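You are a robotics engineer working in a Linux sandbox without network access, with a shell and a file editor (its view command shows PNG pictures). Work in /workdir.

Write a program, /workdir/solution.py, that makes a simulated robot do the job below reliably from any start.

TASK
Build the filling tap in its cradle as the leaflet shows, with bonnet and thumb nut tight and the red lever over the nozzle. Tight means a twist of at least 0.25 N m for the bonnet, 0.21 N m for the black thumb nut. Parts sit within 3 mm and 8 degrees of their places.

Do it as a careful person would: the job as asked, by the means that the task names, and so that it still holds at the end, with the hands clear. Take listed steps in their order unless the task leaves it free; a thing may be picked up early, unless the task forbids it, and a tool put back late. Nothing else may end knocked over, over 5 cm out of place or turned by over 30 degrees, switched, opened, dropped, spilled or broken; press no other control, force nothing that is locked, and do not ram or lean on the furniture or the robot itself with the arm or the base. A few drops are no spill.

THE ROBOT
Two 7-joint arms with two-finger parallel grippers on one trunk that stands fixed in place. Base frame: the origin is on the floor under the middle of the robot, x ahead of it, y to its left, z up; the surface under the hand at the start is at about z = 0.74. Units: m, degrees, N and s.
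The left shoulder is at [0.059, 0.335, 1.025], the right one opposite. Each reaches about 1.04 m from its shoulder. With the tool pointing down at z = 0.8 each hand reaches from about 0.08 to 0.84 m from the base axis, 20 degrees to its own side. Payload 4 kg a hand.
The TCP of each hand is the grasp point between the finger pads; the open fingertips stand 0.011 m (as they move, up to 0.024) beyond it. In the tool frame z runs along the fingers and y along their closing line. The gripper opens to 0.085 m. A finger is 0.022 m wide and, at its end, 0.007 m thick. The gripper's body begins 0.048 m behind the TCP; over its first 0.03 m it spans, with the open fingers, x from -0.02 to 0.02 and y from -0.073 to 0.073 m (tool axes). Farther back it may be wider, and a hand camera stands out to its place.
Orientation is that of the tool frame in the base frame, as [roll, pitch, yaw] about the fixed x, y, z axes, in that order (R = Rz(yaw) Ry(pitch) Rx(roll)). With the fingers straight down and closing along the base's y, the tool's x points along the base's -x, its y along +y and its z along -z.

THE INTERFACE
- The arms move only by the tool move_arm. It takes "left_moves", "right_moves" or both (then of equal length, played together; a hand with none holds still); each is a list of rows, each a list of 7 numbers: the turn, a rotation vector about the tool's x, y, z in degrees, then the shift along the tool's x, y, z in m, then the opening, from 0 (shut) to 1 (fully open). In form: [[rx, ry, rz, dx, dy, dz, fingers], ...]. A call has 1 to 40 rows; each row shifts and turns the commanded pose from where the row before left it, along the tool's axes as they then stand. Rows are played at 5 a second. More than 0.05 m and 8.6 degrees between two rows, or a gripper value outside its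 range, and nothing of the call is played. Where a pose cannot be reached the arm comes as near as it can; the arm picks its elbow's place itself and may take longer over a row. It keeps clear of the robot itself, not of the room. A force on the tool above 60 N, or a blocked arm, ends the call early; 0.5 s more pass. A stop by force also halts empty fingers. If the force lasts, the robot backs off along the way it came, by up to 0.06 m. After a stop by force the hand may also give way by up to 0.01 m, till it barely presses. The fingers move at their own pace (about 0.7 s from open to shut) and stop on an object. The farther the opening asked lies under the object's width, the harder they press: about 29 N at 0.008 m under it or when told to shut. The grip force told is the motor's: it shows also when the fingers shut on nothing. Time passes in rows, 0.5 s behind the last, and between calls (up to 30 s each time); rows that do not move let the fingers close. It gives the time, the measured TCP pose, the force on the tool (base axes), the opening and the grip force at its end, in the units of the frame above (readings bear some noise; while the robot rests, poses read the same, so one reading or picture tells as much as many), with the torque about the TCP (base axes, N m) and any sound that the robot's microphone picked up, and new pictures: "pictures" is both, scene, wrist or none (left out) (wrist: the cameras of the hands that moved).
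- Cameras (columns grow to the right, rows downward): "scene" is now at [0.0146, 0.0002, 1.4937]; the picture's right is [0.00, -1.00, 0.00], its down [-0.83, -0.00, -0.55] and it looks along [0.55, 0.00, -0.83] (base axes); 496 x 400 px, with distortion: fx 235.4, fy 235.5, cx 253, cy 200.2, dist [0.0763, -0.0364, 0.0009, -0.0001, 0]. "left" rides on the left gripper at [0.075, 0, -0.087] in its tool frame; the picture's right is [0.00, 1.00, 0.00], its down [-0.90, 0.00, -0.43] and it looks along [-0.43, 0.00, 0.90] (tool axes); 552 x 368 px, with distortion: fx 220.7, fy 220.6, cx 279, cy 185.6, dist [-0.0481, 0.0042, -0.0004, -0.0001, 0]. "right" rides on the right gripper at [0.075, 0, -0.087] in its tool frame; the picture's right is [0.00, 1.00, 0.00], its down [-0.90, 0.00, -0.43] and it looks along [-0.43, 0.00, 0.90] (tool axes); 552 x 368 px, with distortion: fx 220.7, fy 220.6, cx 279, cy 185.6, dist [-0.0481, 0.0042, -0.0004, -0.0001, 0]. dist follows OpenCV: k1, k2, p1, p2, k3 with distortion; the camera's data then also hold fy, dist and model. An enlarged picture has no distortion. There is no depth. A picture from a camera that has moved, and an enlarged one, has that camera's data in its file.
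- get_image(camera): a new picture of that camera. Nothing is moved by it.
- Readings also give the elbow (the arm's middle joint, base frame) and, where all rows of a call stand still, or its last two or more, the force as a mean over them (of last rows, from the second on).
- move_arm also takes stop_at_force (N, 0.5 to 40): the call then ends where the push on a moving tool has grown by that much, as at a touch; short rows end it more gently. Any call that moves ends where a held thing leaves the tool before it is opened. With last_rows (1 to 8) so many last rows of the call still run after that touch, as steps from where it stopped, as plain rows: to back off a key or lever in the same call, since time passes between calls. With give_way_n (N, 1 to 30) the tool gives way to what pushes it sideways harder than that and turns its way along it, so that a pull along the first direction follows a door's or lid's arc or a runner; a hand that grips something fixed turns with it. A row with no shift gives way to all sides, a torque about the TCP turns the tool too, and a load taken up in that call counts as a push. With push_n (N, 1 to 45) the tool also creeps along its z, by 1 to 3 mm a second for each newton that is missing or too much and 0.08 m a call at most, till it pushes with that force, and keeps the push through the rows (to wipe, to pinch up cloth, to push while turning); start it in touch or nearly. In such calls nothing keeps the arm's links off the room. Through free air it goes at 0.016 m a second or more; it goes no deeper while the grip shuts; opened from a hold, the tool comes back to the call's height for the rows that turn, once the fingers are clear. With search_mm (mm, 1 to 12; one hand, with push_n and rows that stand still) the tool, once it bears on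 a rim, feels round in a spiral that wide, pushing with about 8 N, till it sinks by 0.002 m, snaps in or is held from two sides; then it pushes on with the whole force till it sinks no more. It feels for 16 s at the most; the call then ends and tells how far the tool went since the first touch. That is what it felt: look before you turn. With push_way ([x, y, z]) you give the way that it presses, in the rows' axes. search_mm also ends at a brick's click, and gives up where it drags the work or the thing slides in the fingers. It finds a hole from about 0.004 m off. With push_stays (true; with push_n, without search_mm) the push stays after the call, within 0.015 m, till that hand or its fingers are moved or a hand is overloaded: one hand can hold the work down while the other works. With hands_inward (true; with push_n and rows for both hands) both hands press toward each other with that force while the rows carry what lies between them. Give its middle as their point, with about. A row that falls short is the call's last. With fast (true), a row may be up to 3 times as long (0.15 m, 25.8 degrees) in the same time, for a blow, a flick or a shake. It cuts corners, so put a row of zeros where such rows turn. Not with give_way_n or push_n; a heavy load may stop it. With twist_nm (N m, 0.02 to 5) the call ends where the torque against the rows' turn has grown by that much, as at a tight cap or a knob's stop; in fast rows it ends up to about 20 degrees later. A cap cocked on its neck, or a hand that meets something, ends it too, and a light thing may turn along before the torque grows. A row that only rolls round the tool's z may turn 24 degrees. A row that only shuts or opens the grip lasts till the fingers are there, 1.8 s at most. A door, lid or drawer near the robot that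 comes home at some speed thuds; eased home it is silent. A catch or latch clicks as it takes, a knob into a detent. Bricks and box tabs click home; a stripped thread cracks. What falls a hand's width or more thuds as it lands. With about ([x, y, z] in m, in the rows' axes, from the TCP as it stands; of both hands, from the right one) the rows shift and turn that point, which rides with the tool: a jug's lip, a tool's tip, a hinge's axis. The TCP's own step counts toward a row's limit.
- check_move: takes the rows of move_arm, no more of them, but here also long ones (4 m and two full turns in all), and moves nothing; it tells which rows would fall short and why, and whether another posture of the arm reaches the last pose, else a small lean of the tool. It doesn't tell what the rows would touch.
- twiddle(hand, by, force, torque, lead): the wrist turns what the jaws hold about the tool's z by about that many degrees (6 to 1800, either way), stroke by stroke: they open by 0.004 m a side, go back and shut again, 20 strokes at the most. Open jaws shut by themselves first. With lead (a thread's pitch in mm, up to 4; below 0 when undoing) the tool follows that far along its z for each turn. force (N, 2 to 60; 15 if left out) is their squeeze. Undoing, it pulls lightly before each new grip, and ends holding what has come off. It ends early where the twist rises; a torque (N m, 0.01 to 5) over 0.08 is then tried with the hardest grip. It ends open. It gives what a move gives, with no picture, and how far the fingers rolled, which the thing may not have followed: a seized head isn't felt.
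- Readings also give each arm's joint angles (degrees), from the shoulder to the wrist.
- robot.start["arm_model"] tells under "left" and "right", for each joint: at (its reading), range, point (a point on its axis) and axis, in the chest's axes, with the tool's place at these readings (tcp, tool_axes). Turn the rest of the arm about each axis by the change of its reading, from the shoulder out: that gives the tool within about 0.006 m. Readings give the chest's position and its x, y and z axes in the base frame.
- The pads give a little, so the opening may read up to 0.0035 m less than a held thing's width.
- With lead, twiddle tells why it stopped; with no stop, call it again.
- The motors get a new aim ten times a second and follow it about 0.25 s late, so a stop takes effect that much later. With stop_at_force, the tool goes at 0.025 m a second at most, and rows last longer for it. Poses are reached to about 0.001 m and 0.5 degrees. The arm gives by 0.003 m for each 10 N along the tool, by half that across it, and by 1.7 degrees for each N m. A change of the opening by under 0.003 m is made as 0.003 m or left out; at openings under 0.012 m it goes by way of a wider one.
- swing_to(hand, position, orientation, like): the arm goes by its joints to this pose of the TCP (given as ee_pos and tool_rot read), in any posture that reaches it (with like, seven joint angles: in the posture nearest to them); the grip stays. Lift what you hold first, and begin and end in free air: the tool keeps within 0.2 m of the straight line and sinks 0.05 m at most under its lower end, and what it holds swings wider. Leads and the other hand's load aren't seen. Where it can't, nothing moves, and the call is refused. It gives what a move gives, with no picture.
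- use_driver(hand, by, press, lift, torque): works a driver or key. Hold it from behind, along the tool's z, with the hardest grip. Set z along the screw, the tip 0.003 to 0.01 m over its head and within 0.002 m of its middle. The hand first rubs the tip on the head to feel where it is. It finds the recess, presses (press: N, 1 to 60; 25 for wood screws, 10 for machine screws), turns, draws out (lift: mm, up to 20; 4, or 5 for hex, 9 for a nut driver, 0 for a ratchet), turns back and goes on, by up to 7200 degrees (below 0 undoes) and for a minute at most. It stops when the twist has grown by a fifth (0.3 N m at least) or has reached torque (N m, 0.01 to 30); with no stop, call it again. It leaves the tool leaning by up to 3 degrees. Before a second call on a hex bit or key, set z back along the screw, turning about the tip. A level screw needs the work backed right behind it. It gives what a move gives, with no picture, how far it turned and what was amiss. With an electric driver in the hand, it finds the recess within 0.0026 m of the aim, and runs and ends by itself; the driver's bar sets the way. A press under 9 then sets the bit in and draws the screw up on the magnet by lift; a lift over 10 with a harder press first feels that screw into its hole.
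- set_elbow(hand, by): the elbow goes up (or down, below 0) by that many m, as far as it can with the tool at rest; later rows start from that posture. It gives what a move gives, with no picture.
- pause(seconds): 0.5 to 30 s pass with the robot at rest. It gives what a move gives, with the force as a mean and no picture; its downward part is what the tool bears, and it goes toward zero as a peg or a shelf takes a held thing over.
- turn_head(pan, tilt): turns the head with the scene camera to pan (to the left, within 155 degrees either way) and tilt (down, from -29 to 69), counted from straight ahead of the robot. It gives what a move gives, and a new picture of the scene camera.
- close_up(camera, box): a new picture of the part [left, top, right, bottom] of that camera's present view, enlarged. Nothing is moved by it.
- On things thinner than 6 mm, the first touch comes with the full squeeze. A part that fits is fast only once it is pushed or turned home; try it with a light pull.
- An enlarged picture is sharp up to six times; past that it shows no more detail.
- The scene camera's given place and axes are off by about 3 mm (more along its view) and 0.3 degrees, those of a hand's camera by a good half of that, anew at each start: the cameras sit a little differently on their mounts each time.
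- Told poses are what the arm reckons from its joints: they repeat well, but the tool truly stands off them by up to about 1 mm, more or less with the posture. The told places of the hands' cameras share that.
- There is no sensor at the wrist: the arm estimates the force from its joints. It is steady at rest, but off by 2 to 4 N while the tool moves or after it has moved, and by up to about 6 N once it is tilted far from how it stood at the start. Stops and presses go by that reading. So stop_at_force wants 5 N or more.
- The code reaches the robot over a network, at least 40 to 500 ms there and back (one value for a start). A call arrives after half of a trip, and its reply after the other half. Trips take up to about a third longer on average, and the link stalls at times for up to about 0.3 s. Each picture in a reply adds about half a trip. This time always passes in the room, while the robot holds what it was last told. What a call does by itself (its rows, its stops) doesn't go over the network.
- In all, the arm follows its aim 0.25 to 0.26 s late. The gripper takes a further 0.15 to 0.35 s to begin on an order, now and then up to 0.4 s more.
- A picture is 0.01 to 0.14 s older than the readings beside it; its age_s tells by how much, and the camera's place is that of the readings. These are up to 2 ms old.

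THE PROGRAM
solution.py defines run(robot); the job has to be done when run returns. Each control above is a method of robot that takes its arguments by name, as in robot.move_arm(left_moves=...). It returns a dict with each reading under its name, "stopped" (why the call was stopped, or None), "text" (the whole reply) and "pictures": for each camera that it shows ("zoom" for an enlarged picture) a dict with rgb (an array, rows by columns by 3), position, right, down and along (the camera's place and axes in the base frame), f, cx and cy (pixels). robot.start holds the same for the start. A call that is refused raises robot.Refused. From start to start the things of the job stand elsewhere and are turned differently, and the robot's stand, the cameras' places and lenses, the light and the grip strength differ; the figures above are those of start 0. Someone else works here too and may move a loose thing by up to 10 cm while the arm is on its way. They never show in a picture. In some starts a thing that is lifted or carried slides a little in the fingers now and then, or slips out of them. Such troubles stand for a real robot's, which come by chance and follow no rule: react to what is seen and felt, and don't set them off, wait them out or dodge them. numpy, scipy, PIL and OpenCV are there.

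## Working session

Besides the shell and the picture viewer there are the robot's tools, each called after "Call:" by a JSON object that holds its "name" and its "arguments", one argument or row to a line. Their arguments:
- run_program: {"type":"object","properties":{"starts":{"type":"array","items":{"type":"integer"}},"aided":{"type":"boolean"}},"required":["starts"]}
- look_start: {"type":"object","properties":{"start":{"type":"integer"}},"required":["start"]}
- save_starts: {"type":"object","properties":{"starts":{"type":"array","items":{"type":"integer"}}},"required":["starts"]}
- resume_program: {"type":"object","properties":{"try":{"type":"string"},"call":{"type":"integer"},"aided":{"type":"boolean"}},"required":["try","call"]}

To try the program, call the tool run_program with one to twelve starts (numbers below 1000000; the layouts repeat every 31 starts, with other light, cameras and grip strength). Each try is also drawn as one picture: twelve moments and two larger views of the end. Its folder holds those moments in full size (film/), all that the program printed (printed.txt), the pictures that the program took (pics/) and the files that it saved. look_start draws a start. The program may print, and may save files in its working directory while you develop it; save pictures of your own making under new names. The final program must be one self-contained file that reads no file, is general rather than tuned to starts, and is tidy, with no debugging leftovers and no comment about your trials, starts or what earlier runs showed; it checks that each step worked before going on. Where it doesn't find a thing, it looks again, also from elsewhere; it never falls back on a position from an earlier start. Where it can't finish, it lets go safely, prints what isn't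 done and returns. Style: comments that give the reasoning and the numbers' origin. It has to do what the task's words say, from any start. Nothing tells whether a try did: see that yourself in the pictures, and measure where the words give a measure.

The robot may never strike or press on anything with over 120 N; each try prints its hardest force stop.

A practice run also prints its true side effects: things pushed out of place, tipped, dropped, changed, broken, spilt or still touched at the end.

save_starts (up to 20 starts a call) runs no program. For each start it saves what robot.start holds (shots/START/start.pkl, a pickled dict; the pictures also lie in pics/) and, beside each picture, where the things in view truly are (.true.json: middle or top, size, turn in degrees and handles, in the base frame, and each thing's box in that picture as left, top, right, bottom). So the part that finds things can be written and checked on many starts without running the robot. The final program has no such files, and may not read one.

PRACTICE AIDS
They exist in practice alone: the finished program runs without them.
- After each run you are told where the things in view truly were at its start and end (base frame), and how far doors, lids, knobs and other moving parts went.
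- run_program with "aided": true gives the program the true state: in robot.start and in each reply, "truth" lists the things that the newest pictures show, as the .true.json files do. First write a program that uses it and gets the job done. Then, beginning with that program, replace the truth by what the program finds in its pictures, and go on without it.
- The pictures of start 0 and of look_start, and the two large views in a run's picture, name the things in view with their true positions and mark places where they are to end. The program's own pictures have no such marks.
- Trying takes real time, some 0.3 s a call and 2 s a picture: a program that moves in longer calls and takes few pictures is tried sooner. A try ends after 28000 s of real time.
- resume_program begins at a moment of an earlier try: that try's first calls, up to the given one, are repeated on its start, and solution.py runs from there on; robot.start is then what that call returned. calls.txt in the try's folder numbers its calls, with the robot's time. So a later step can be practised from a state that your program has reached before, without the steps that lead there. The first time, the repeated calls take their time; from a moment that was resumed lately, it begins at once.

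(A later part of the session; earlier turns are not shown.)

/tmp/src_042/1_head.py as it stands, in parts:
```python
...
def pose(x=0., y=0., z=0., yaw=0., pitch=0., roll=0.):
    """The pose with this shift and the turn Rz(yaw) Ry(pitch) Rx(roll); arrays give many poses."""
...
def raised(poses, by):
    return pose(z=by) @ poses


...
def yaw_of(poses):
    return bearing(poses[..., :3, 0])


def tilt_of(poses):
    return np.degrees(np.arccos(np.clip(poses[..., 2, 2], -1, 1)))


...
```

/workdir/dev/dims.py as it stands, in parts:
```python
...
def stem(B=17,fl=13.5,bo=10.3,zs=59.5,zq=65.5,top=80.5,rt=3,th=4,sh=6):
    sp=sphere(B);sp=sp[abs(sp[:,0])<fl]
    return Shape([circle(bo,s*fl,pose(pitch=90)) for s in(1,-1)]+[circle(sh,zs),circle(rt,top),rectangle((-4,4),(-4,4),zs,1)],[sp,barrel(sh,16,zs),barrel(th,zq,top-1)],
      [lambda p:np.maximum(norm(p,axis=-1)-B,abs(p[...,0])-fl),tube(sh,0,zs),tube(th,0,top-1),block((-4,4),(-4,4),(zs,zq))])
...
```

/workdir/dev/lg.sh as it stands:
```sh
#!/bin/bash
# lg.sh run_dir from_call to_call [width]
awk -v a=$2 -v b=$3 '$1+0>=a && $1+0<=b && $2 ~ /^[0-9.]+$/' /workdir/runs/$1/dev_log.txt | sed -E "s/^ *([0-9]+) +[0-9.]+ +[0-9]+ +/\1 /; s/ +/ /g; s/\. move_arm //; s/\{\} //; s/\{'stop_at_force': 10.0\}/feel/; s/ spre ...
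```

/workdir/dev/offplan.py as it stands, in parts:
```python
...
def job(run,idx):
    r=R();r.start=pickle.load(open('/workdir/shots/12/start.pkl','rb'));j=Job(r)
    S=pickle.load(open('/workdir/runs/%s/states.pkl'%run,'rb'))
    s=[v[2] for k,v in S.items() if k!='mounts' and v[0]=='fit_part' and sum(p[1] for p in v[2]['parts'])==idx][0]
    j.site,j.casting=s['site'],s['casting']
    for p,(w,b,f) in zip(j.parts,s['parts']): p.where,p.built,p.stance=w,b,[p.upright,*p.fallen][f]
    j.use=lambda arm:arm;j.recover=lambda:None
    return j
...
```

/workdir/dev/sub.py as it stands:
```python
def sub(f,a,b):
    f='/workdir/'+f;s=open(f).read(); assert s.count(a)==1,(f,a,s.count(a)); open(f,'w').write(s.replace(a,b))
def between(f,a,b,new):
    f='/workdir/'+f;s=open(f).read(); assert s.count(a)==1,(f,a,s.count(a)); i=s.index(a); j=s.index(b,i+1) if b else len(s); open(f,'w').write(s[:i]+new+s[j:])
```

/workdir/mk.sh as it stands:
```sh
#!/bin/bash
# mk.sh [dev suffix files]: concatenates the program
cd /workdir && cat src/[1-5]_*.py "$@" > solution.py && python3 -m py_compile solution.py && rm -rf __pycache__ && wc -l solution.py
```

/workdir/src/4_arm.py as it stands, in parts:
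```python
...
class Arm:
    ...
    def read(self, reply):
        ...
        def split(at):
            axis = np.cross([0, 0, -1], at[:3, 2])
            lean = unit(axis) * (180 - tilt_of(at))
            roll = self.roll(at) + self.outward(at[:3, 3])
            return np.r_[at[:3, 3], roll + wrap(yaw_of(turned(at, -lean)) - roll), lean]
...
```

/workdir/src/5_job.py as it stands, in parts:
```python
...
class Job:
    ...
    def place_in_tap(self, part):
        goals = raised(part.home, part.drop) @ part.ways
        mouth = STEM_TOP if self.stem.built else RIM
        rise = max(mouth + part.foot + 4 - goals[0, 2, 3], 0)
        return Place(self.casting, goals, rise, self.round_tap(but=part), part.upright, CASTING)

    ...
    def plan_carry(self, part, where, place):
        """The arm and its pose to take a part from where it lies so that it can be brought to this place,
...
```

```bash
cd /workdir; awk '{print}' runs/043_start74/dev_log.txt | grep -v "fit#\|< plan" | sed -E 's/ +/ /g; s/ F \[[^]]*\] Mz [-0-9.]+//; s/\. move_arm //; s/\{.stop_at_force.: 10.0\}/feel/' | cut -c1-150 | head -90
```

```text
 64 155.3 194 > fit_part [blue seat ring]
 65 158.2 197 l 11 {} tcp [-455.1 -270.2 281.83] h 105.0 lean 0.1 gap 8.1 J [-10 0 8 110 0 70 3] 
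 68 158.2 201 found 2s ring [-113 -90 16 97];
 68 158.2 201 > fetch [blue seat ring]
 68 158.2 201 > inspect [blue seat ring, right, 55.30]
 69 164.8 206 r 15 {} tcp [-107.11 -104.84 147.53] h 112.1 lean 0.1 gap 12.9 J [ 35 48 -15 63 12 71 -27] 
 71 167.9 209 r 11 {} tcp [-97.52 -88.33 147.93] h -173.0 lean 0.2 gap 12.9 J [ 27 51 -31 61 25 74 42] 
 72 167.9 211 > follow_board [right]
 73 172.9 215 r 15 {} tcp [ 386.26 -269.64 280.73] h 75.1 lean 0.2 gap 12.9 J [-21 0 -3 110 0 70 3] 
 73 172.9 215 > find_board []
 74 174.1 221 . turn_head r 0 {} tcp [ 386.16 -269.54 280.63] h 75.1 lean 0.2 gap 12.9 J [-21 0 -3 110 0 70 3] 
 76 174.1 222 < find_board [ 0.14 -0.06 0. -0. 0. 0. ]
 76 174.1 222 TROUBLE inspect it is not where it was seen before
 76 174.1 222 TROUBLE fetch it is not where it was seen before
 76 174.1 222 TROUBLE fit_part it is not where it was seen before
 76 174.1 222 > fit_part [blue seat ring]
 77 176.3 224 r 2 {} tcp [ 386.06 -269.54 280.63] h 75.1 lean 0.2 gap 12.9 J [-21 0 -3 110 0 70 3] 
 78 179.3 226 l 11 {} tcp [-118.28 -103.45 187.83] h 61.2 lean 0.5 gap 84.7 J [ 21 34 -12 82 8 66 -6] 
 79 179.3 227 found 1s ring [-116 -83 3 0] FALLEN;
 79 179.3 227 > make_room [blue seat ring]
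 79 179.3 227 > set_aside [blue seat ring]
 79 179.3 227 > fetch [blue seat ring]
 79 179.3 229 > inspect [blue seat ring, left, -25.87]
 80 184.7 233 l 8 {} tcp [-110.38 -96.95 146.23] h 111.2 lean 0.3 gap 40.3 J [ 29 36 0 84 -1 60 -50] 
 82 187.8 236 l 11 {} tcp [-127.09 -92.36 147.33] h 36.1 lean 0.1 gap 40.3 J [ 15 38 -20 84 14 60 16] 
 84 187.8 240 TRUE seat ring0 [-16.5 0. 27. ] yaw 0.0 tilt 5 z [10. 44.] cast -90.0
 84 187.8 240 TRUE seat ring1 [-114.5 -83. 2. ] yaw -159.0 tilt 90 z [0. 5.] cast -90.0
 85 193.5 244 l 7 {} tcp [-121.69 -92.76 149.33] h 6.8 lean 16.0 gap 40.3 J [ 24 34 -19 93 33 53 25] 
 86 195.6 246 l 7 {} tcp [-115.89 -91.95 150.33] h -19.7 lean 31.7 gap 40.3 J [ 35 34 -16 100 53 54 31] 
 87 197.7 248 l 7 {} tcp [-110.09 -92.75 148.63] h -52.2 lean 47.1 gap 40.3 J [ 45 39 -14 104 69 62 40] 
 88 198.8 249 l 2 {} tcp [-108.89 -92.54 148.53] h -59.6 lean 50.1 gap 40.3 J [ 47 40 -13 104 72 64 42] 
 89 204.7 254 l 26 feel tcp [-108.79 -92.44 24.23] h -59.5 lean 50.1 gap 40.3 J [ 50 56 -9 105 81 58 25] 
 90 206.2 258 l 2 {} tcp [-108.89 -92.44 24.53] h -59.4 lean 50.1 gap 31.8 J [ 50 55 -9 105 81 58 25] 
 90 206.2 258 > bring [left]
 91 208.3 264 l 7 {} tcp [-109.29 -92.24 107.03] h -59.5 lean 50.0 gap 31.8 J [ 48 45 -11 105 75 61 36] 
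 92 209.8 266 l 4 {} tcp [-109.49 -92.54 149.13] h -59.4 lean 50.1 gap 31.8 J [ 48 40 -12 104 71 64 42] 
 93 211.9 270 l 7 {} tcp [-104.69 -93.14 153.63] h -9.7 lean 45.5 gap 31.8 J [ 48 40 -10 96 60 65 16] 
 94 214.0 274 l 7 {} tcp [-100.99 -93.74 155.43] h 26.5 lean 41.7 gap 31.8 J [ 49 42 -5 89 49 68 -11] 
 95 216.1 277 l 7 {} tcp [-99.09 -93.63 154.73] h 59.4 lean 38.9 gap 31.8 J [ 51 44 1 80 38 73 -38] 
 96 218.2 281 l 7 {} tcp [-93.88 -94.33 153.93] h 94.5 lean 38.0 gap 31.8 J [ 53 49 7 71 29 80 -68] 
 97 220.2 284 l 7 {} tcp [-90.88 -94.23 151.13] h 134.3 lean 38.3 gap 31.8 J [ 54 54 16 61 19 88 -97] 
 98 222.3 287 l 7 {} tcp [-87.48 -94.82 149.83] h -179.9 lean 39.8 gap 31.8 J [ 55 60 24 51 10 97 -128] 
 98 222.3 287 > check_hold [left]
 99 222.3 288 held [ 9.69 0.05 22.29 -0. -40. 180. ]
 99 222.3 288 TRUE seat ring0 [-16.5 0. 27. ] yaw 0.0 tilt 5 z [10. 44.] cast -90.0
 99 222.3 288 TRUE seat ring1 [-108.5 -95. 139. ] yaw -180.0 tilt 64 z [117. 160.] cast -90.0
 101 225.4 293 l 7 {} tcp [-103.48 -95.54 155.53] h 144.4 lean 25.4 gap 31.8 J [ 48 48 14 66 11 82 -97] 
 102 227.6 297 l 7 {} tcp [-119.48 -95.15 158.73] h 113.5 lean 11.0 gap 31.8 J [ 35 38 2 80 10 67 -62] 
 103 229.7 300 l 7 {} tcp [-136.68 -95.57 158.43] h 80.8 lean 4.5 gap 31.8 J [ 16 33 -14 90 7 54 -22] 
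 104 231.8 304 l 7 {} tcp [-153.38 -95.89 157.23] h 49.3 lean 18.6 gap 31.8 J [ -7 33 -32 98 2 43 22] 
 105 233.8 307 l 7 {} tcp [-169.48 -95.91 152.13] h 16.1 lean 33.3 gap 31.8 J [-30 43 -54 104 3 35 62] 
 106 236.7 312 . set_elbow l 0 {'by': 0.05480476512611949} tcp [-169.48 -96.01 152.13] h 16.1 lean 33.3 gap 31.8 J [ -1 31 -6 106 -44 45 103] 
 107 238.2 315 l 4 {} tcp [-177.88 -96.01 149.93] h -5.4 lean 40.3 gap 31.8 J [-12 34 -14 107 -48 46 129] 
 108 243.1 323 l 21 feel tcp [-177.88 -96.61 52.63] h -4.8 lean 40.2 gap 31.8 J [-14 47 -18 110 -55 33 143] 
 108 243.1 323 < bring [-178.23 -95.36 33.8 -5.24 -39.74 -172.19]
 109 244.9 326 l 6 feel tcp [-177.38 -96.31 38.43] h -5.2 lean 40.7 gap 31.4 J [-15 49 -20 110 -56 32 146] STOP row 6 (left hand): F changed by as muc
 110 246.1 329 l 3 feel tcp [-177.28 -96.11 38.13] h -5.6 lean 41.0 gap 31.4 J [-16 50 -20 110 -56 31 146] STOP row 3 (left hand): F changed by as muc
 111 247.4 333 l 2 {} tcp [-177.48 -96.11 38.13] h -5.6 lean 40.9 gap 44.4 J [-16 50 -20 110 -56 31 146] 
 111 247.4 333 > fetch [blue seat ring]
 111 247.4 333 > inspect [blue seat ring, left, 24.66]
 112 249.8 335 l 7 {} tcp [-177.68 -95.61 121.63] h -5.6 lean 41.0 gap 44.4 J [-14 38 -17 108 -50 41 134] 
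 113 251.0 336 l 3 {} tcp [-178.08 -96.21 148.63] h -5.6 lean 41.0 gap 44.4 J [-14 35 -16 107 -48 44 130] 
 114 253.1 337 l 7 {} tcp [-172.88 -97.71 148.43] h 10.9 lean 10.2 gap 13.7 J [ 23 30 9 96 -18 52 75] 
 115 254.4 338 l 3 {} tcp [-170.08 -98.21 147.93] h 15.3 lean 0.1 gap 13.7 J [ 32 33 15 91 -10 57 60] 
 117 257.5 341 l 11 {} tcp [-155.97 -110.09 147.63] h 90.3 lean 0.3 gap 13.7 J [ 47 35 34 92 -22 60 -7] 
 118 257.5 343 > follow_board [left]
 119 261.8 346 l 11 {} tcp [-453.8 -271.4 280.83] h 105.2 lean 0.1 gap 13.7 J [ 32 -2 49 111 2 70 2] 
 119 261.8 346 > find_board []
 120 263.0 348 . turn_head r 0 {} tcp [ 385.86 -269.74 280.43] h 75.2 lean 0.2 gap 12.9 J [-21 0 -3 110 0 70 3] 
 122 263.0 349 < find_board [ 0.16 -0.06 0. 0. 0. 0. ]
 122 263.0 349 TROUBLE inspect it is not where it was seen before
 122 263.0 349 TROUBLE fetch it is not where it was seen before
 122 263.0 349 TROUBLE fit_part it is not where it was seen before
 122 263.0 349 > fit_part [blue seat ring]
 123 266.8 352 l 10 {} tcp [-161.87 -108.6 189.13] h 65.4 lean 0.2 gap 84.7 J [ 44 31 32 89 -18 65 16] 
 124 266.8 354 found 1s ring [-136 -95 3 0] FALLEN;
 124 266.8 354 > make_room [blue seat ring]
 124 266.8 354 > set_aside [blue seat ring]
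 124 266.8 354 > fetch [blue seat ring]
 124 266.8 356 > inspect [blue seat ring, left, -34.62]
 125 271.7 359 l 6 {} tcp [-131.67 -110.57 146.73] h 103.9 lean 0.3 gap 40.0 J [ 52 38 41 90 -27 63 -19] 
 127 274.8 362 l 11 {} tcp [-148.88 -102.48 147.13] h 28.9 lean 0.3 gap 40.0 J [ 39 34 21 90 -13 58 47] 
 129 274.8 365 TRUE seat ring0 [-16.5 0. 27. ] yaw 0.0 tilt 5 z [10. 44.] cast -90.0
 129 274.8 365 TRUE seat ring1 [-134.5 -94. 9. ] yaw -180.0 tilt 104 z [-3. 21.] cast -90.0
 130 280.6 369 l 7 {} tcp [-147.38 -100.48 148.53] h 65.9 lean 10.4 gap 40.0 J [ 36 33 25 94 -28 57 26] 
 131 282.7 371 l 7 {} tcp [-146.58 -98.28 148.63] h 101.1 lean 20.5 gap 40.0 J [ 31 34 27 97 -42 58 5] 
 132 284.8 372 l 7 {} tcp [-145.08 -95.38 150.53] h 134.4 lean 31.0 gap 40.0 J [ 27 36 30 99 -56 64 -17] 
 133 286.8 374 l 7 {} tcp [-144.08 -94.38 148.43] h 174.4 lean 41.6 gap 40.0 J [ 22 40 31 101 -66 72 -42] 
 134 287.9 374 l 2 {} tcp [-143.79 -93.38 147.93] h -177.1 lean 42.9 gap 40.0 J [ 22 40 32 101 -68 74 -46] 
 135 293.6 378 l 25 feel tcp [-144.08 -94.08 32.93] h -177.1 lean 42.9 gap 40.0 J [ 19 53 27 104 -77 68 -32] 
```

```bash
cd /workdir; dev/lg.sh 044_start74 143 219 150 | grep -v "fit#" | head -100
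```

```text
143 > fit_part [red gasket]
144 l 13 tcp [-454.16 -271.92 279.13] h 104.8 lean 0.2 gap 8.1 F [1. 0.8 0.4] Mz -0.21 
147 found 1s gasket [-136 55 0 0];
147 > fetch [red gasket]
147 < plan [left, [[-111.33 61.88 21.74 105. 0. 180.], [12.77 -22.35 92.24 29.76 0. 180.]], 0.14]
147 > inspect [red gasket, left, 37.66]
148 l 13 tcp [-149.65 48.38 146.73] h 32.3 lean 0.1 gap 15.9 F [0.6 4. 1.4] Mz 0.09 
150 l 11 tcp [-132.85 39.58 147.53] h 107.0 lean 0.1 gap 15.9 F [2.5 2.3 -0.8] Mz -0.08 
152 TRUE bonnet gasket [-137.5 52. 6.] yaw -11.0 tilt 9 z [0. 13.] cast -90.0
152 < plan [left, [[-112.47 65.43 23.58 120.16 -3.55 -173.64], [13.09 -22.16 92.79 29.76 3. 180.]], 0.32]
153 l 4 tcp [-113.45 64.57 148.23] h 120.3 lean 7.4 gap 15.9 F [0.8 2.2 0.1] Mz 0.13 
154 l 26 feel tcp [-112.55 66.27 26.93] h 120.2 lean 7.3 gap 15.5 F [-1. 1.2 2.3] Mz -0.10 
155 l 2 tcp [-112.75 65.87 27.93] h 120.2 lean 7.4 gap 15.9 F [-0.4 0.8 -1.1] Mz -0.16 
156 l 2 tcp [-112.65 66.07 29.33] h 120.7 lean 7.4 gap 0.0 F [2. 0.7 1.9] Mz -0.17 
157 l 2 tcp [-112.55 66.07 28.13] h 120.7 lean 7.4 gap 15.9 F [-1.5 1.2 -0.8] Mz -0.09 
157 TROUBLE fetch the fingers closed to 0 mm, not to 8 mm
157 TROUBLE fit_part the fingers closed to 0 mm, not to 8 mm
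157 > fit_part [red gasket]
158 l 9 tcp [-112.15 66.17 147.33] h 120.7 lean 7.4 gap 15.9 F [-0.8 3.3 -1.1] Mz 0.03 
159 l 9 tcp [-143.55 38.18 190.03] h 69.4 lean 0.2 gap 84.7 F [0.2 2.8 0.1] Mz -0.11 
160 found 0s gasket [-141 51 0 0];
160 > fetch [red gasket]
160 < plan [left, [[-115.48 57.77 21.74 105. 0. 180.], [12.77 -22.35 92.24 29.76 0. 180.]], 0.14]
160 > inspect [red gasket, left, 37.46]
161 l 6 tcp [-152.85 42.98 146.33] h 32.0 lean 0.3 gap 16.6 F [0.5 2.6 0.7] Mz 0.08 
163 l 11 tcp [-135.65 35.88 146.63] h 106.7 lean 0.2 gap 16.6 F [0.5 3.5 -1.2] Mz 0.01 
165 TRUE bonnet gasket [-139.5 51. 6.] yaw -11.0 tilt 9 z [0. 13.] cast -90.0
165 < plan [left, [[-115.02 63.79 23.95 120.18 -4.06 -174.26], [13.09 -22.16 92.79 29.76 3. 180.]], 0.23]
166 l 4 tcp [-115.75 63.17 148.13] h 120.5 lean 7.0 gap 16.6 F [-0.6 1.2 0.5] Mz 0.04 
167 l 26 feel tcp [-114.35 62.27 26.73] h 120.5 lean 6.9 gap 16.6 F [-0.4 1.5 5.] Mz -0.07 
168 l 2 tcp [-114.35 62.27 27.53] h 120.5 lean 7.0 gap 16.6 F [0.5 0.8 1.4] Mz -0.07 
169 l 2 tcp [-114.35 62.87 29.53] h 120.5 lean 7.0 gap 0.0 F [0.3 1. 4.6] Mz 0.21 STOP row 2 the held thing left the tool; 
170 l 2 tcp [-114.35 62.87 29.43] h 120.5 lean 7.0 gap 15.9 F [0.1 1. 1.] Mz 0.19 
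170 TROUBLE fetch the fingers closed to 0 mm, not to 8 mm
170 TROUBLE fit_part the fingers closed to 0 mm, not to 8 mm
170 > fit_part [red gasket]
171 l 9 tcp [-114.15 62.37 148.13] h 120.5 lean 6.9 gap 15.9 F [0.2 2.7 1.4] Mz 0.01 
172 l 9 tcp [-145.55 36.18 189.63] h 69.7 lean 0.1 gap 85.1 F [1.2 0.2 -0.7] Mz -0.02 
173 found 0s gasket [-139 53 0 0];
173 > fetch [red gasket]
173 < plan [left, [[-114.31 59.87 21.74 105. 0. 180.], [12.77 -22.35 92.24 29.76 0. 180.]], 0.14]
173 > inspect [red gasket, left, 37.49]
174 l 6 tcp [-152.55 44.38 146.13] h 31.8 lean 0.2 gap 16.3 F [1.6 0.5 -0.2] Mz -0.20 
176 l 11 tcp [-135.05 37.58 146.63] h 107.1 lean 0.2 gap 16.3 F [0.9 3. 0.8] Mz 0.04 
178 TRUE bonnet gasket [-138.5 53. 6.] yaw -13.0 tilt 9 z [0. 13.] cast -90.0
178 < plan [left, [[-113.94 65.87 23.93 120.16 -3.66 -173.65], [13.09 -22.16 92.79 29.76 3. 180.]], 0.28]
179 l 4 tcp [-113.75 65.57 148.53] h 120.5 lean 7.4 gap 16.3 F [0.8 2.2 0.6] Mz 0.01 
180 l 26 feel tcp [-114.95 65.07 26.83] h 120.4 lean 7.2 gap 16.3 F [-0.4 1.4 3.7] Mz 0.04 
181 l 2 tcp [-114.95 64.87 27.63] h 120.4 lean 7.4 gap 16.3 F [0.9 1.1 -0.1] Mz 0.11 
182 l 2 tcp [-115.05 65.37 29.13] h 120.4 lean 7.3 gap 0.0 F [1. 0.3 1.7] Mz 0.06 
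183 l 2 tcp [-115.15 64.97 27.83] h 120.4 lean 7.3 gap 15.9 F [0. 0.6 -0.7] Mz 0.00 
183 TROUBLE fetch the fingers closed to 0 mm, not to 8 mm
183 TROUBLE fit_part the fingers closed to 0 mm, not to 8 mm
183 > fit_part [red gasket]
184 l 9 tcp [-115.25 65.67 146.83] h 120.5 lean 7.3 gap 15.9 F [0.4 2.7 0.9] Mz -0.10 
185 l 9 tcp [-145.05 38.28 189.63] h 69.5 lean 0.3 gap 85.1 F [0.4 0.1 -1.6] Mz -0.11 
186 found 0s gasket [-100 79 0 0];
186 > fetch [red gasket]
186 < plan [left, [[-118.08 97.3 21.74 45. 0. 180.], [-22.6 13.32 92.24 59.76 0. 180.]], 0.11]
186 > inspect [red gasket, left, -23.99]
187 l 8 tcp [-91.85 64.47 146.23] h 118.4 lean 0.4 gap 16.3 F [0. 2. 1.2] Mz 0.13 
189 l 11 tcp [-110.25 68.47 147.33] h 43.2 lean 0.1 gap 16.3 F [-0.4 1.5 -1.5] Mz -0.08 
191 TRUE bonnet gasket [-99.5 78. 2.] yaw -12.0 tilt 0 z [0. 4.] cast -90.0
191 < plan [left, [[-118.22 96.94 21.74 45. 0. 180.], [-22.6 13.32 92.24 59.76 0. 180.]], 0.10]
192 l 2 tcp [-118.55 96.17 146.03] h 45.0 lean 0.1 gap 16.3 F [-1.1 1.7 -1.4] Mz 0.19 
193 l 26 feel tcp [-118.75 96.17 24.93] h 45.0 lean 0.1 gap 16.3 F [1.3 1.9 7.9] Mz 0.05 
194 l 2 tcp [-118.75 96.07 24.93] h 45.0 lean 0.2 gap 16.3 F [2.5 1.4 3.9] Mz 0.06 
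195 l 2 tcp [-118.75 96.07 25.03] h 45.0 lean 0.2 gap 8.5 F [2.6 1.5 3.5] Mz 0.06 
195 > insert [left]
195 > bring [left]
195 < plan [left, [[-22.81 12.96 134.94 59.76 0. 180.], [-22.81 12.96 95.44 59.76 0. 180.]], 0.00]
196 l 10 tcp [-118.55 96.37 148.03] h 45.0 lean 0.2 gap 8.5 F [0.3 1.3 0.4] Mz -0.09 
197 l 5 tcp [-35.36 -8.93 148.53] h 60.2 lean 0.3 gap 8.5 F [1.6 1. 1.5] Mz -0.01 
197 > check_hold [left]
198 held [-0.83 25.74 24.58 -0. 0. 180.]
198 TRUE bonnet gasket [-13.5 -22. 126.] yaw 1.0 tilt 1 z [123. 128.] cast -90.0
199 < plan [left, [[-21.97 13.56 134.58 59.78 0. 180.], [-21.97 13.56 95.08 59.78 0. 180.]], 0.00]
200 l 2 tcp [-21.54 13.72 147.33] h 60.2 lean 0.2 gap 8.5 F [-0.1 2.8 1.3] Mz 0.14 
201 l 4 feel tcp [-21.84 13.82 134.73] h 60.2 lean 0.3 gap 8.5 F [0. 1.3 -0.4] Mz 0.03 
201 < bring [-21.97 13.56 95.08 59.78 0. 180.]
202 l 9 feel tcp [-21.64 13.72 95.63] h 59.9 lean 0.1 gap 8.5 F [0.1 1.6 1.7] Mz 0.12 
203 l 2 tcp [-21.74 13.82 95.83] h 60.0 lean 0.1 gap 13.3 F [0.2 1.7 1.8] Mz 0.12 
203 > settle [red gasket]
203 > look_at_tap [red gasket]
204 l 5 tcp [-21.44 14.12 147.53] h 60.0 lean 0.1 gap 13.3 F [1. 0.4 -1.2] Mz -0.25 
205 l 2 tcp [-7.75 -13.48 147.23] h 57.8 lean 0.2 gap 59.9 F [-0.3 -1.7 0.6] Mz 0.04 
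207 l 14 tcp [-11.04 10.62 147.53] h -42.4 lean 0.3 gap 60.3 F [1.1 0.6 -0.3] Mz 0.10 
208 < look_at_tap [-1.46 1.74 51.85 0.44 3.75 6.71]
208 TRUE ball stem [0.5 0. 55.] yaw -180.0 tilt 0 z [5. 106.] cast -90.0
208 TRUE bonnet gasket [-0.5 1. 53.] yaw 1.0 tilt 11 z [44. 63.] cast -90.0
208 > press [red gasket, 46.50, 119.50]
208 < plan [left, [[-0.15 -0.12 72.74 29.28 0. 180.]], 0.01]
209 l 10 tcp [0.16 0.22 146.83] h 29.7 lean 0.2 gap 40.0 F [-1. 1.5 1.9] Mz -0.05 
210 l 16 feel tcp [0.06 1.52 81.13] h 29.7 lean 0.5 gap 40.7 F [-0.1 2.2 11.3] Mz 0.13 
211 l 2 tcp [0.36 0.52 82.03] h 29.6 lean 0.2 gap 40.0 F [-0.1 1.1 0.3] Mz 0.07 
212 l 8 {'push_n': 14} tcp [0.06 1.82 74.93] h 29.6 lean 0.5 gap 40.7 F [-2.1 2.9 8.6] Mz 0.14 
213 l 5 tcp [-0.34 1.02 99.03] h 29.6 lean 0.1 gap 40.3 F [1.1 2.3 -0.7] Mz -0.05 
213 < press False
213 > look_at_tap [red gasket]
214 l 5 tcp [-0.84 0.22 146.83] h 29.6 lean 0.1 gap 40.3 F [2.2 1.7 -0.1] Mz -0.07 
```

```bash
cd /workdir; dev/lg.sh 045_start77 287 398 150 | grep -v "fit#\|< plan\|TROUBLE plan" | grep -v "^[0-9]* [lr] [0-9]* tcp" | head -70; echo; dev/lg.sh 046_start76 319 458 150 | grep -v "fit#\|< plan\|TROUBLE plan" | grep -v "^[0-9]* [lr] [0-9]* tcp" | head -90
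```

```text
287 > fit_part [yellow packing]
291 found 0s packing [-69 -25 0 0];
291 > fetch [yellow packing]
291 > inspect [yellow packing, right, 0]
296 TRUE stem packing [-66.05 -26.44 5.] yaw -168.0 tilt 0 z [0. 10.] cast -91.0
296 TROUBLE fetch no hand can get at it
296 > make_room [yellow packing]
296 > set_aside [yellow packing]
296 > fetch [yellow packing]
296 > inspect [yellow packing, right, 0]
301 TRUE stem packing [-66.05 -26.44 5.] yaw -168.0 tilt 0 z [0. 10.] cast -91.0
301 TROUBLE fetch no hand can get at it
301 TROUBLE set_aside no hand can get at it
301 > drag [yellow packing]
303 r 26 feel tcp [-71.84 -33.83 35.13] h 105.1 lean 14.3 gap 0.0 F [-0.1 -0.1 3.6] Mz 0.12 STOP row 26 F changed by as much as was asked; the command
304 r 3 feel tcp [-71.74 -33.53 34.73] h 105.1 lean 14.3 gap 0.0 F [-1.1 -0.3 10.3] Mz 0.16 
306 r 31 {'push_n': 5} tcp [-93.21 -119.66 26.33] h 105.1 lean 14.2 gap 0.0 F [3.7 0.1 5.9] Mz 0.10 
311 found 0s packing [-70 -26 0 0];
311 > fetch [yellow packing]
312 > inspect [yellow packing, right, 0]
317 TRUE stem packing [-67.03 -27.46 5.] yaw -167.0 tilt 0 z [0. 10.] cast -91.0
317 TROUBLE fetch no hand can get at it
317 > make_room [yellow packing]
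317 > set_aside [yellow packing]
317 > fetch [yellow packing]
317 > inspect [yellow packing, right, 0]
322 TRUE stem packing [-67.03 -27.46 5.] yaw -167.0 tilt 0 z [0. 10.] cast -91.0
322 TROUBLE fetch no hand can get at it
322 TROUBLE set_aside no hand can get at it
322 > drag [yellow packing]
324 r 26 feel tcp [-71.44 -34.53 34.83] h 105.1 lean 14.4 gap 0.0 F [-0.2 -1.5 10.4] Mz 0.11 
326 r 31 {'push_n': 5} tcp [-94.91 -122.56 26.33] h 105.1 lean 14.1 gap 0.0 F [3.2 -2.9 5.6] Mz 0.45 
331 found 0s packing [-72 -27 0 0];
331 > fetch [yellow packing]
332 > inspect [yellow packing, right, 0]
337 TRUE stem packing [-70.02 -28.51 5.] yaw -168.0 tilt 0 z [0. 10.] cast -91.0
337 TROUBLE fetch no hand can get at it
337 > make_room [yellow packing]
337 > set_aside [yellow packing]
337 > fetch [yellow packing]
337 > inspect [yellow packing, right, 0]
342 TRUE stem packing [-70.02 -28.51 5.] yaw -168.0 tilt 0 z [0. 10.] cast -91.0
342 TROUBLE fetch no hand can get at it
342 TROUBLE set_aside no hand can get at it
342 > drag [yellow packing]
344 r 26 feel tcp [-75.04 -34.43 34.53] h 90.2 lean 0.4 gap 0.0 F [0.8 -0.9 2.1] Mz -0.12 STOP row 26 F changed by as much as was asked; the commanded
345 r 3 feel tcp [-75.34 -33.44 34.53] h 90.2 lean 0.4 gap 0.0 F [1.2 -1.2 3.4] Mz 0.01 STOP row 3 F changed by as much as was asked; the commanded po
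346 r 31 {'push_n': 5} tcp [-75.51 -122.14 24.43] h 90.2 lean 0.5 gap 0.0 F [3.3 1. 6.1] Mz 0.25 
350 found 1s packing [-86 -50 10 95] FALLEN;
350 > make_room [yellow packing]
350 > set_aside [yellow packing]
350 > fetch [yellow packing]
350 > inspect [yellow packing, right, 18.93]
355 TRUE stem packing [-82.68 -47.74 10.] yaw -174.0 tilt 90 z [-1. 21.] cast -91.0
360 r 26 feel tcp [-84.9 -59.25 25.53] h -84.8 lean 50.0 gap 27.6 F [1.5 -0.9 4.2] Mz 0.05 
361 > bring [right]
367 > check_hold [right]
368 held [0.27 -0.12 23.34 -0. -40. 180.]
368 TRUE stem packing [145.91 92.27 134.] yaw 143.0 tilt 0 z [128. 139.] cast -91.0
370 r 21 feel tcp [158.39 83.21 49.23] h 150.2 lean 39.9 gap 19.6 F [0.3 -2.1 3.5] Mz 0.24 
370 < bring [158.23 82.5 29.7 150. -40. 180.]
371 r 6 feel tcp [158.09 83.21 26.23] h 150.2 lean 39.9 gap 19.6 F [1.5 -1.2 1.5] Mz 0.18 
372 TROUBLE fit_part no hand can get at it
372 > fit_part [yellow packing]
372 > fetch [yellow packing]
372 > inspect [yellow packing, right, -8.08]
380 TRUE stem packing [144.89 93.25 5.] yaw 141.0 tilt 0 z [0. 10.] cast -91.0
382 r 25 feel tcp [144.18 91.09 26.93] h 120.2 lean 0.1 gap 27.6 F [0.2 -1. 3.5] Mz 0.13 
383 > insert [right]
383 > bring [right]

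319 > fit_part [red lever]
319 > line_up [(2, 30, 4, 4), 8]
321 r 9 feel tcp [-0.7 -0.23 111.03] h 92.2 lean 0.3 gap 23.9 F [0.2 0.3 0.4] Mz 0.12 
328 found 12s lever [47 -58 0 38];
328 > fetch [red lever]
328 > inspect [red lever, left, 0]
333 TRUE lever washer [40.5 -99. 9.] yaw 0.0 tilt 0 z [8. 11.] cast -90.0
333 TRUE red lever [90.5 -24. 4.] yaw 39.0 tilt 0 z [0. 8.] cast -90.0
333 TROUBLE fetch no hand can get at it
333 > make_room [red lever]
333 > set_aside [red lever]
333 > fetch [red lever]
333 > inspect [red lever, left, 0]
338 TRUE lever washer [40.5 -99. 9.] yaw 0.0 tilt 0 z [8. 11.] cast -90.0
338 TRUE red lever [90.5 -24. 4.] yaw 39.0 tilt 0 z [0. 8.] cast -90.0
338 TROUBLE fetch no hand can get at it
338 TROUBLE set_aside no hand can get at it
338 > set_aside [washer]
338 > fetch [washer]
338 > inspect [washer, left, 3.89]
343 TRUE lever washer [40.5 -99. 9.] yaw 0.0 tilt 0 z [8. 11.] cast -90.0
345 l 25 feel tcp [39.52 -99.88 28.73] h 60.1 lean 0.3 gap 29.9 F [2.6 0.6 0.6] Mz 0.01 
346 > bring [left]
348 > check_hold [left]
349 held [0.02 0.03 21.12 -0. 0. 180.]
349 TRUE lever washer [225.5 -31. 128.] yaw -15.0 tilt 2 z [126. 129.] cast -90.0
351 l 22 feel tcp [224.27 -29.47 44.53] h 45.4 lean 0.2 gap 22.1 F [1.5 0.5 0.] Mz 0.10 
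351 < bring [224.97 -29.99 23.62 45. 0. 180.]
352 l 6 feel tcp [224.37 -29.67 24.73] h 45.4 lean 0.3 gap 22.1 F [1.4 1.4 4.4] Mz -0.01 
354 > fetch [red lever]
354 > inspect [red lever, left, 0]
360 TRUE lever washer [225.5 -30. 1.] yaw -14.0 tilt 0 z [0. 3.] cast -90.0
360 TRUE red lever [90.5 -24. 4.] yaw 39.0 tilt 0 z [0. 8.] cast -90.0
360 TROUBLE fetch no hand can get at it
360 > make_room [red lever]
360 > set_aside [red lever]
360 > fetch [red lever]
360 > inspect [red lever, left, 0]
365 TRUE lever washer [225.5 -30. 1.] yaw -14.0 tilt 0 z [0. 3.] cast -90.0
365 TRUE red lever [90.5 -24. 4.] yaw 39.0 tilt 0 z [0. 8.] cast -90.0
365 TROUBLE fetch no hand can get at it
365 TROUBLE set_aside no hand can get at it
365 > drag [red lever]
367 l 26 feel tcp [46.25 -57.93 32.33] h 105.2 lean 0.2 gap 0.0 F [1.2 3.2 0.9] Mz 0.05 STOP row 26 F changed by as much as was asked; the commanded p
368 l 3 feel tcp [46.65 -57.53 32.43] h 105.2 lean 0.3 gap 0.0 F [1.5 2.2 -0.2] Mz 0.07 STOP row 3 F changed by as much as was asked; the commanded po
369 l 31 {'push_n': 5} tcp [46.53 -146.83 24.73] h 105.2 lean 0.4 gap 0.0 F [4.6 1.4 4.5] Mz 0.00 
373 found 5s lever None;
373 > search_tap [red lever]
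381 found 12s lever [49 -78 0 39];
381 > fetch [red lever]
381 > inspect [red lever, left, 0]
386 TRUE lever washer [225.5 -30. 1.] yaw -14.0 tilt 0 z [0. 3.] cast -90.0
386 TRUE red lever [92.5 -44. 4.] yaw 39.0 tilt 0 z [0. 8.] cast -90.0
386 TROUBLE fetch no hand can get at it
386 > make_room [red lever]
386 > set_aside [red lever]
386 > fetch [red lever]
386 > inspect [red lever, left, 0]
391 TRUE lever washer [225.5 -30. 1.] yaw -14.0 tilt 0 z [0. 3.] cast -90.0
391 TRUE red lever [92.5 -44. 4.] yaw 39.0 tilt 0 z [0. 8.] cast -90.0
391 TROUBLE fetch no hand can get at it
391 TROUBLE set_aside no hand can get at it
391 > drag [red lever]
393 l 26 feel tcp [86.68 -47.47 32.53] h 90.3 lean 0.2 gap 0.0 F [2.7 2.3 -0.9] Mz -0.08 STOP row 26 F changed by as much as was asked; the commanded 
394 l 3 feel tcp [87.57 -46.16 32.53] h 90.3 lean 0.1 gap 0.0 F [2.5 2.9 -1.9] Mz -0.01 STOP row 3 F changed by as much as was asked; the commanded po
395 l 31 {'push_n': 5} tcp [65.42 -130.41 24.63] h 90.3 lean 0.4 gap 0.0 F [5.2 0.5 5.8] Mz 0.09 
399 found 4s lever None;
399 > search_tap [red lever]
407 found 11s lever [51 -80 0 37];
407 > fetch [red lever]
407 > inspect [red lever, left, 0]
412 TRUE lever washer [225.5 -30. 1.] yaw -14.0 tilt 0 z [0. 3.] cast -90.0
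412 TRUE red lever [95.5 -47. 4.] yaw 37.0 tilt 0 z [0. 8.] cast -90.0
412 TROUBLE fetch no hand can get at it
412 > make_room [red lever]
412 > set_aside [red lever]
412 > fetch [red lever]
413 > inspect [red lever, right, 68.59]
418 TRUE lever washer [225.5 -30. 1.] yaw -14.0 tilt 0 z [0. 3.] cast -90.0
418 TRUE red lever [95.5 -47. 4.] yaw 37.0 tilt 0 z [0. 8.] cast -90.0
420 r 26 feel tcp [49.04 -82.41 28.53] h -142.7 lean 18.0 gap 30.4 F [0.4 -0.8 1.] Mz 0.25 
421 > bring [right]
423 > check_hold [right]
424 held [6.2 0.2 28.38 180. -18. 180.]
424 TRUE lever washer [225.5 -30. 1.] yaw -14.0 tilt 0 z [0. 3.] cast -90.0
424 TRUE red lever [110.5 -51. 125.] yaw -180.0 tilt 0 z [121. 130.] cast -90.0
426 r 22 feel tcp [166.73 -49.64 48.03] h 0.1 lean 17.8 gap 22.1 F [0.2 0. 0.2] Mz 0.31 
426 < bring [167.88 -49.8 28.9 -0. 18. 180.]
427 r 6 feel tcp [166.92 -48.94 28.13] h 0.2 lean 18.2 gap 22.1 F [0.5 -1.2 5.5] Mz 0.25 
429 TROUBLE fit_part no hand can get at it
```

```bash
cd /workdir; python3 - <<'E'
exec(open('/workdir/dev/sub.py').read())
between('src/5_job.py','''        # If it lies on the tap, that is its ground''','''        leaves = place.frame''','''        # If it lies on the tap, that is its ground, so the fingers' last 5 mm need not be clear. If it leans on
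        # something, it is taken where they can get 3 mm deeper: else the ground stops one finger above it.
        rest = inv(self.site) @ where @ inv(stance.rest)
        last = 5 if rest[2, 3] > 25 else -3 if tilt_of(rest) > 5 else 0
        takes = raised(where, last) @ stance.turns[:, None, None] @ hands
''')
E
sed -n '/def plan_carry/,/def fetch/p' src/5_job.py
cat > /tmp/one.py <<'E'
import sys; sys.argv=['x']
exec(open('/workdir/dev/offplan.py').read().split("if __name__")[0])
j=job('042_start74',3);p=j.gasket
w=j.site@pose(-137.84,52.85,4.52,.44,8.56,2.96)
arm,take,_=j.plan_carry(p,w,j.place_in_tap(p)); t=inv(j.site)@take; print(arm.side,t[:3,3],yaw_of(t),180-tilt_of(t))
for st in j.stem.fallen+j.parts[5].fallen+j.parts[0].fallen:
    print((st.rest@inv(st.rest))[2,3])
E
python3 /tmp/one.py; awk 'length>120{print FILENAME":"FNR": "length}' src/*.py; grep -h "TRUE\|fit#" runs/041_start*/dev_log.txt | grep "spread (4, 4, 10" | awk '{print}' | sed -E 's/.*fit#[0-9]+ //; s/ spread.*//' | head -5
```

```text
    def plan_carry(self, part, where, place):
        """The arm and its pose to take a part from where it lies so that it can be brought to this place,
        and the one of the part's look-alike poses that this grip is meant for."""
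        lifted = part.points(raised(where, np.arange(2., 40, 2)))
        if any(body(lifted).min() < 0 for body in self.bodies(self.loose(), but=part)):
            raise Blocked("it lies under something else")
        stance, around = part.stance, self.solids(but=part)
        hands = stance.grips if place.stance is stance else stance.steep_grips
        if self.floor(where[None, :3, 3], part) < RACK:
            around.append(placed(RESTS, self.site))
            if part is self.washer:     # the pads ride up onto it unless their whole end, or a corner, is on the floor
                leans = 180 - tilt_of(hands)
                hands = hands[(leans < 1) | (leans > 20)]
        # If it lies on the tap, that is its ground, so the fingers' last 5 mm need not be clear. If it leans on
        # something, it is taken where they can get 3 mm deeper: else the ground stops one finger above it.
        rest = inv(self.site) @ where @ inv(stance.rest)
        last = 5 if rest[2, 3] > 25 else -3 if tilt_of(rest) > 5 else 0
        takes = raised(where, last) @ stance.turns[:, None, None] @ hands
        leaves = place.frame @ place.goals[:, None] @ hands
        arm, (take, *_) = self.plan([(takes, around), (leaves, place.solids), (raised(takes, 25), []),
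                                     (raised(leaves, place.rise), [])], stance.width + SPARE_GAP)
        turn = (takes == take).all((3, 4)).any((1, 2)).argmax()
        return arm, raised(take, -last), where @ stance.turns[turn]

    def fetch(self, part, place_for):
left [-122.23   74.65   26.33] 150.26564248593849 3.3665700220587667
0.0
0.0
0.0
0.0
blue seat ring 0.77 [-154.9   -93.8    16.94    0.24   -0.09    4.02]
blue seat ring 0.76 [-210.05  -93.87   16.96    0.06    0.44    4.41]
ball stem 0.53 [-308.66  -95.96    6.09  -90.23    0.1    99.1 ]
ball stem 0.50 [-427.55  -96.44    8.    -88.52    0.11  100.37]
ball stem 0.52 [-427.24  -96.29    6.98  -88.73    0.25   99.3 ]
```

```bash
cd /workdir
timeout 560 python3 dev/offplan.py 041_start62 3:0,8:0,2:1,0:1,7:0 10 wide 2>&1 | grep -v Warn | tail -30
```

```text
red gasket 0 ok 10/10 mean steps 0.0 t 0
washer 0 ok 10/10 mean steps 0.0 t 0
ball stem 1 ok 10/10 mean steps 1.2 t 1
blue seat ring 1 ok 10/10 mean steps 2.0 t 27
red lever 0 ok 10/10 mean steps 0.6 t 0
```

```bash
cd /workdir; ./mk.sh; cp -r src /tmp/src_047; cp solution.py /tmp/solution_047.py; python3 -m pyflakes solution.py 2>&1 | head; grep -n -i "trial\|start 0\|debug\|earlier run" solution.py
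```

```text
1726 solution.py
python3.13: No module named pyflakes
129:# many trial poses, and the pose whose edges lie best on the picture's edges wins. Edges hold up
353:        def rate(trials):
354:            poses = frame @ pose(*(trials * spread).T) @ rest
363:            trials = np.clip(crowd + .6 * (crowd[leaders] - crowd) + .7 * (crowd[one] - crowd[other]), -1, 1)
364:            new = rate(trials)
365:            crowd[new > scores], scores[new > scores] = trials[new > scores], new[new > scores]
```

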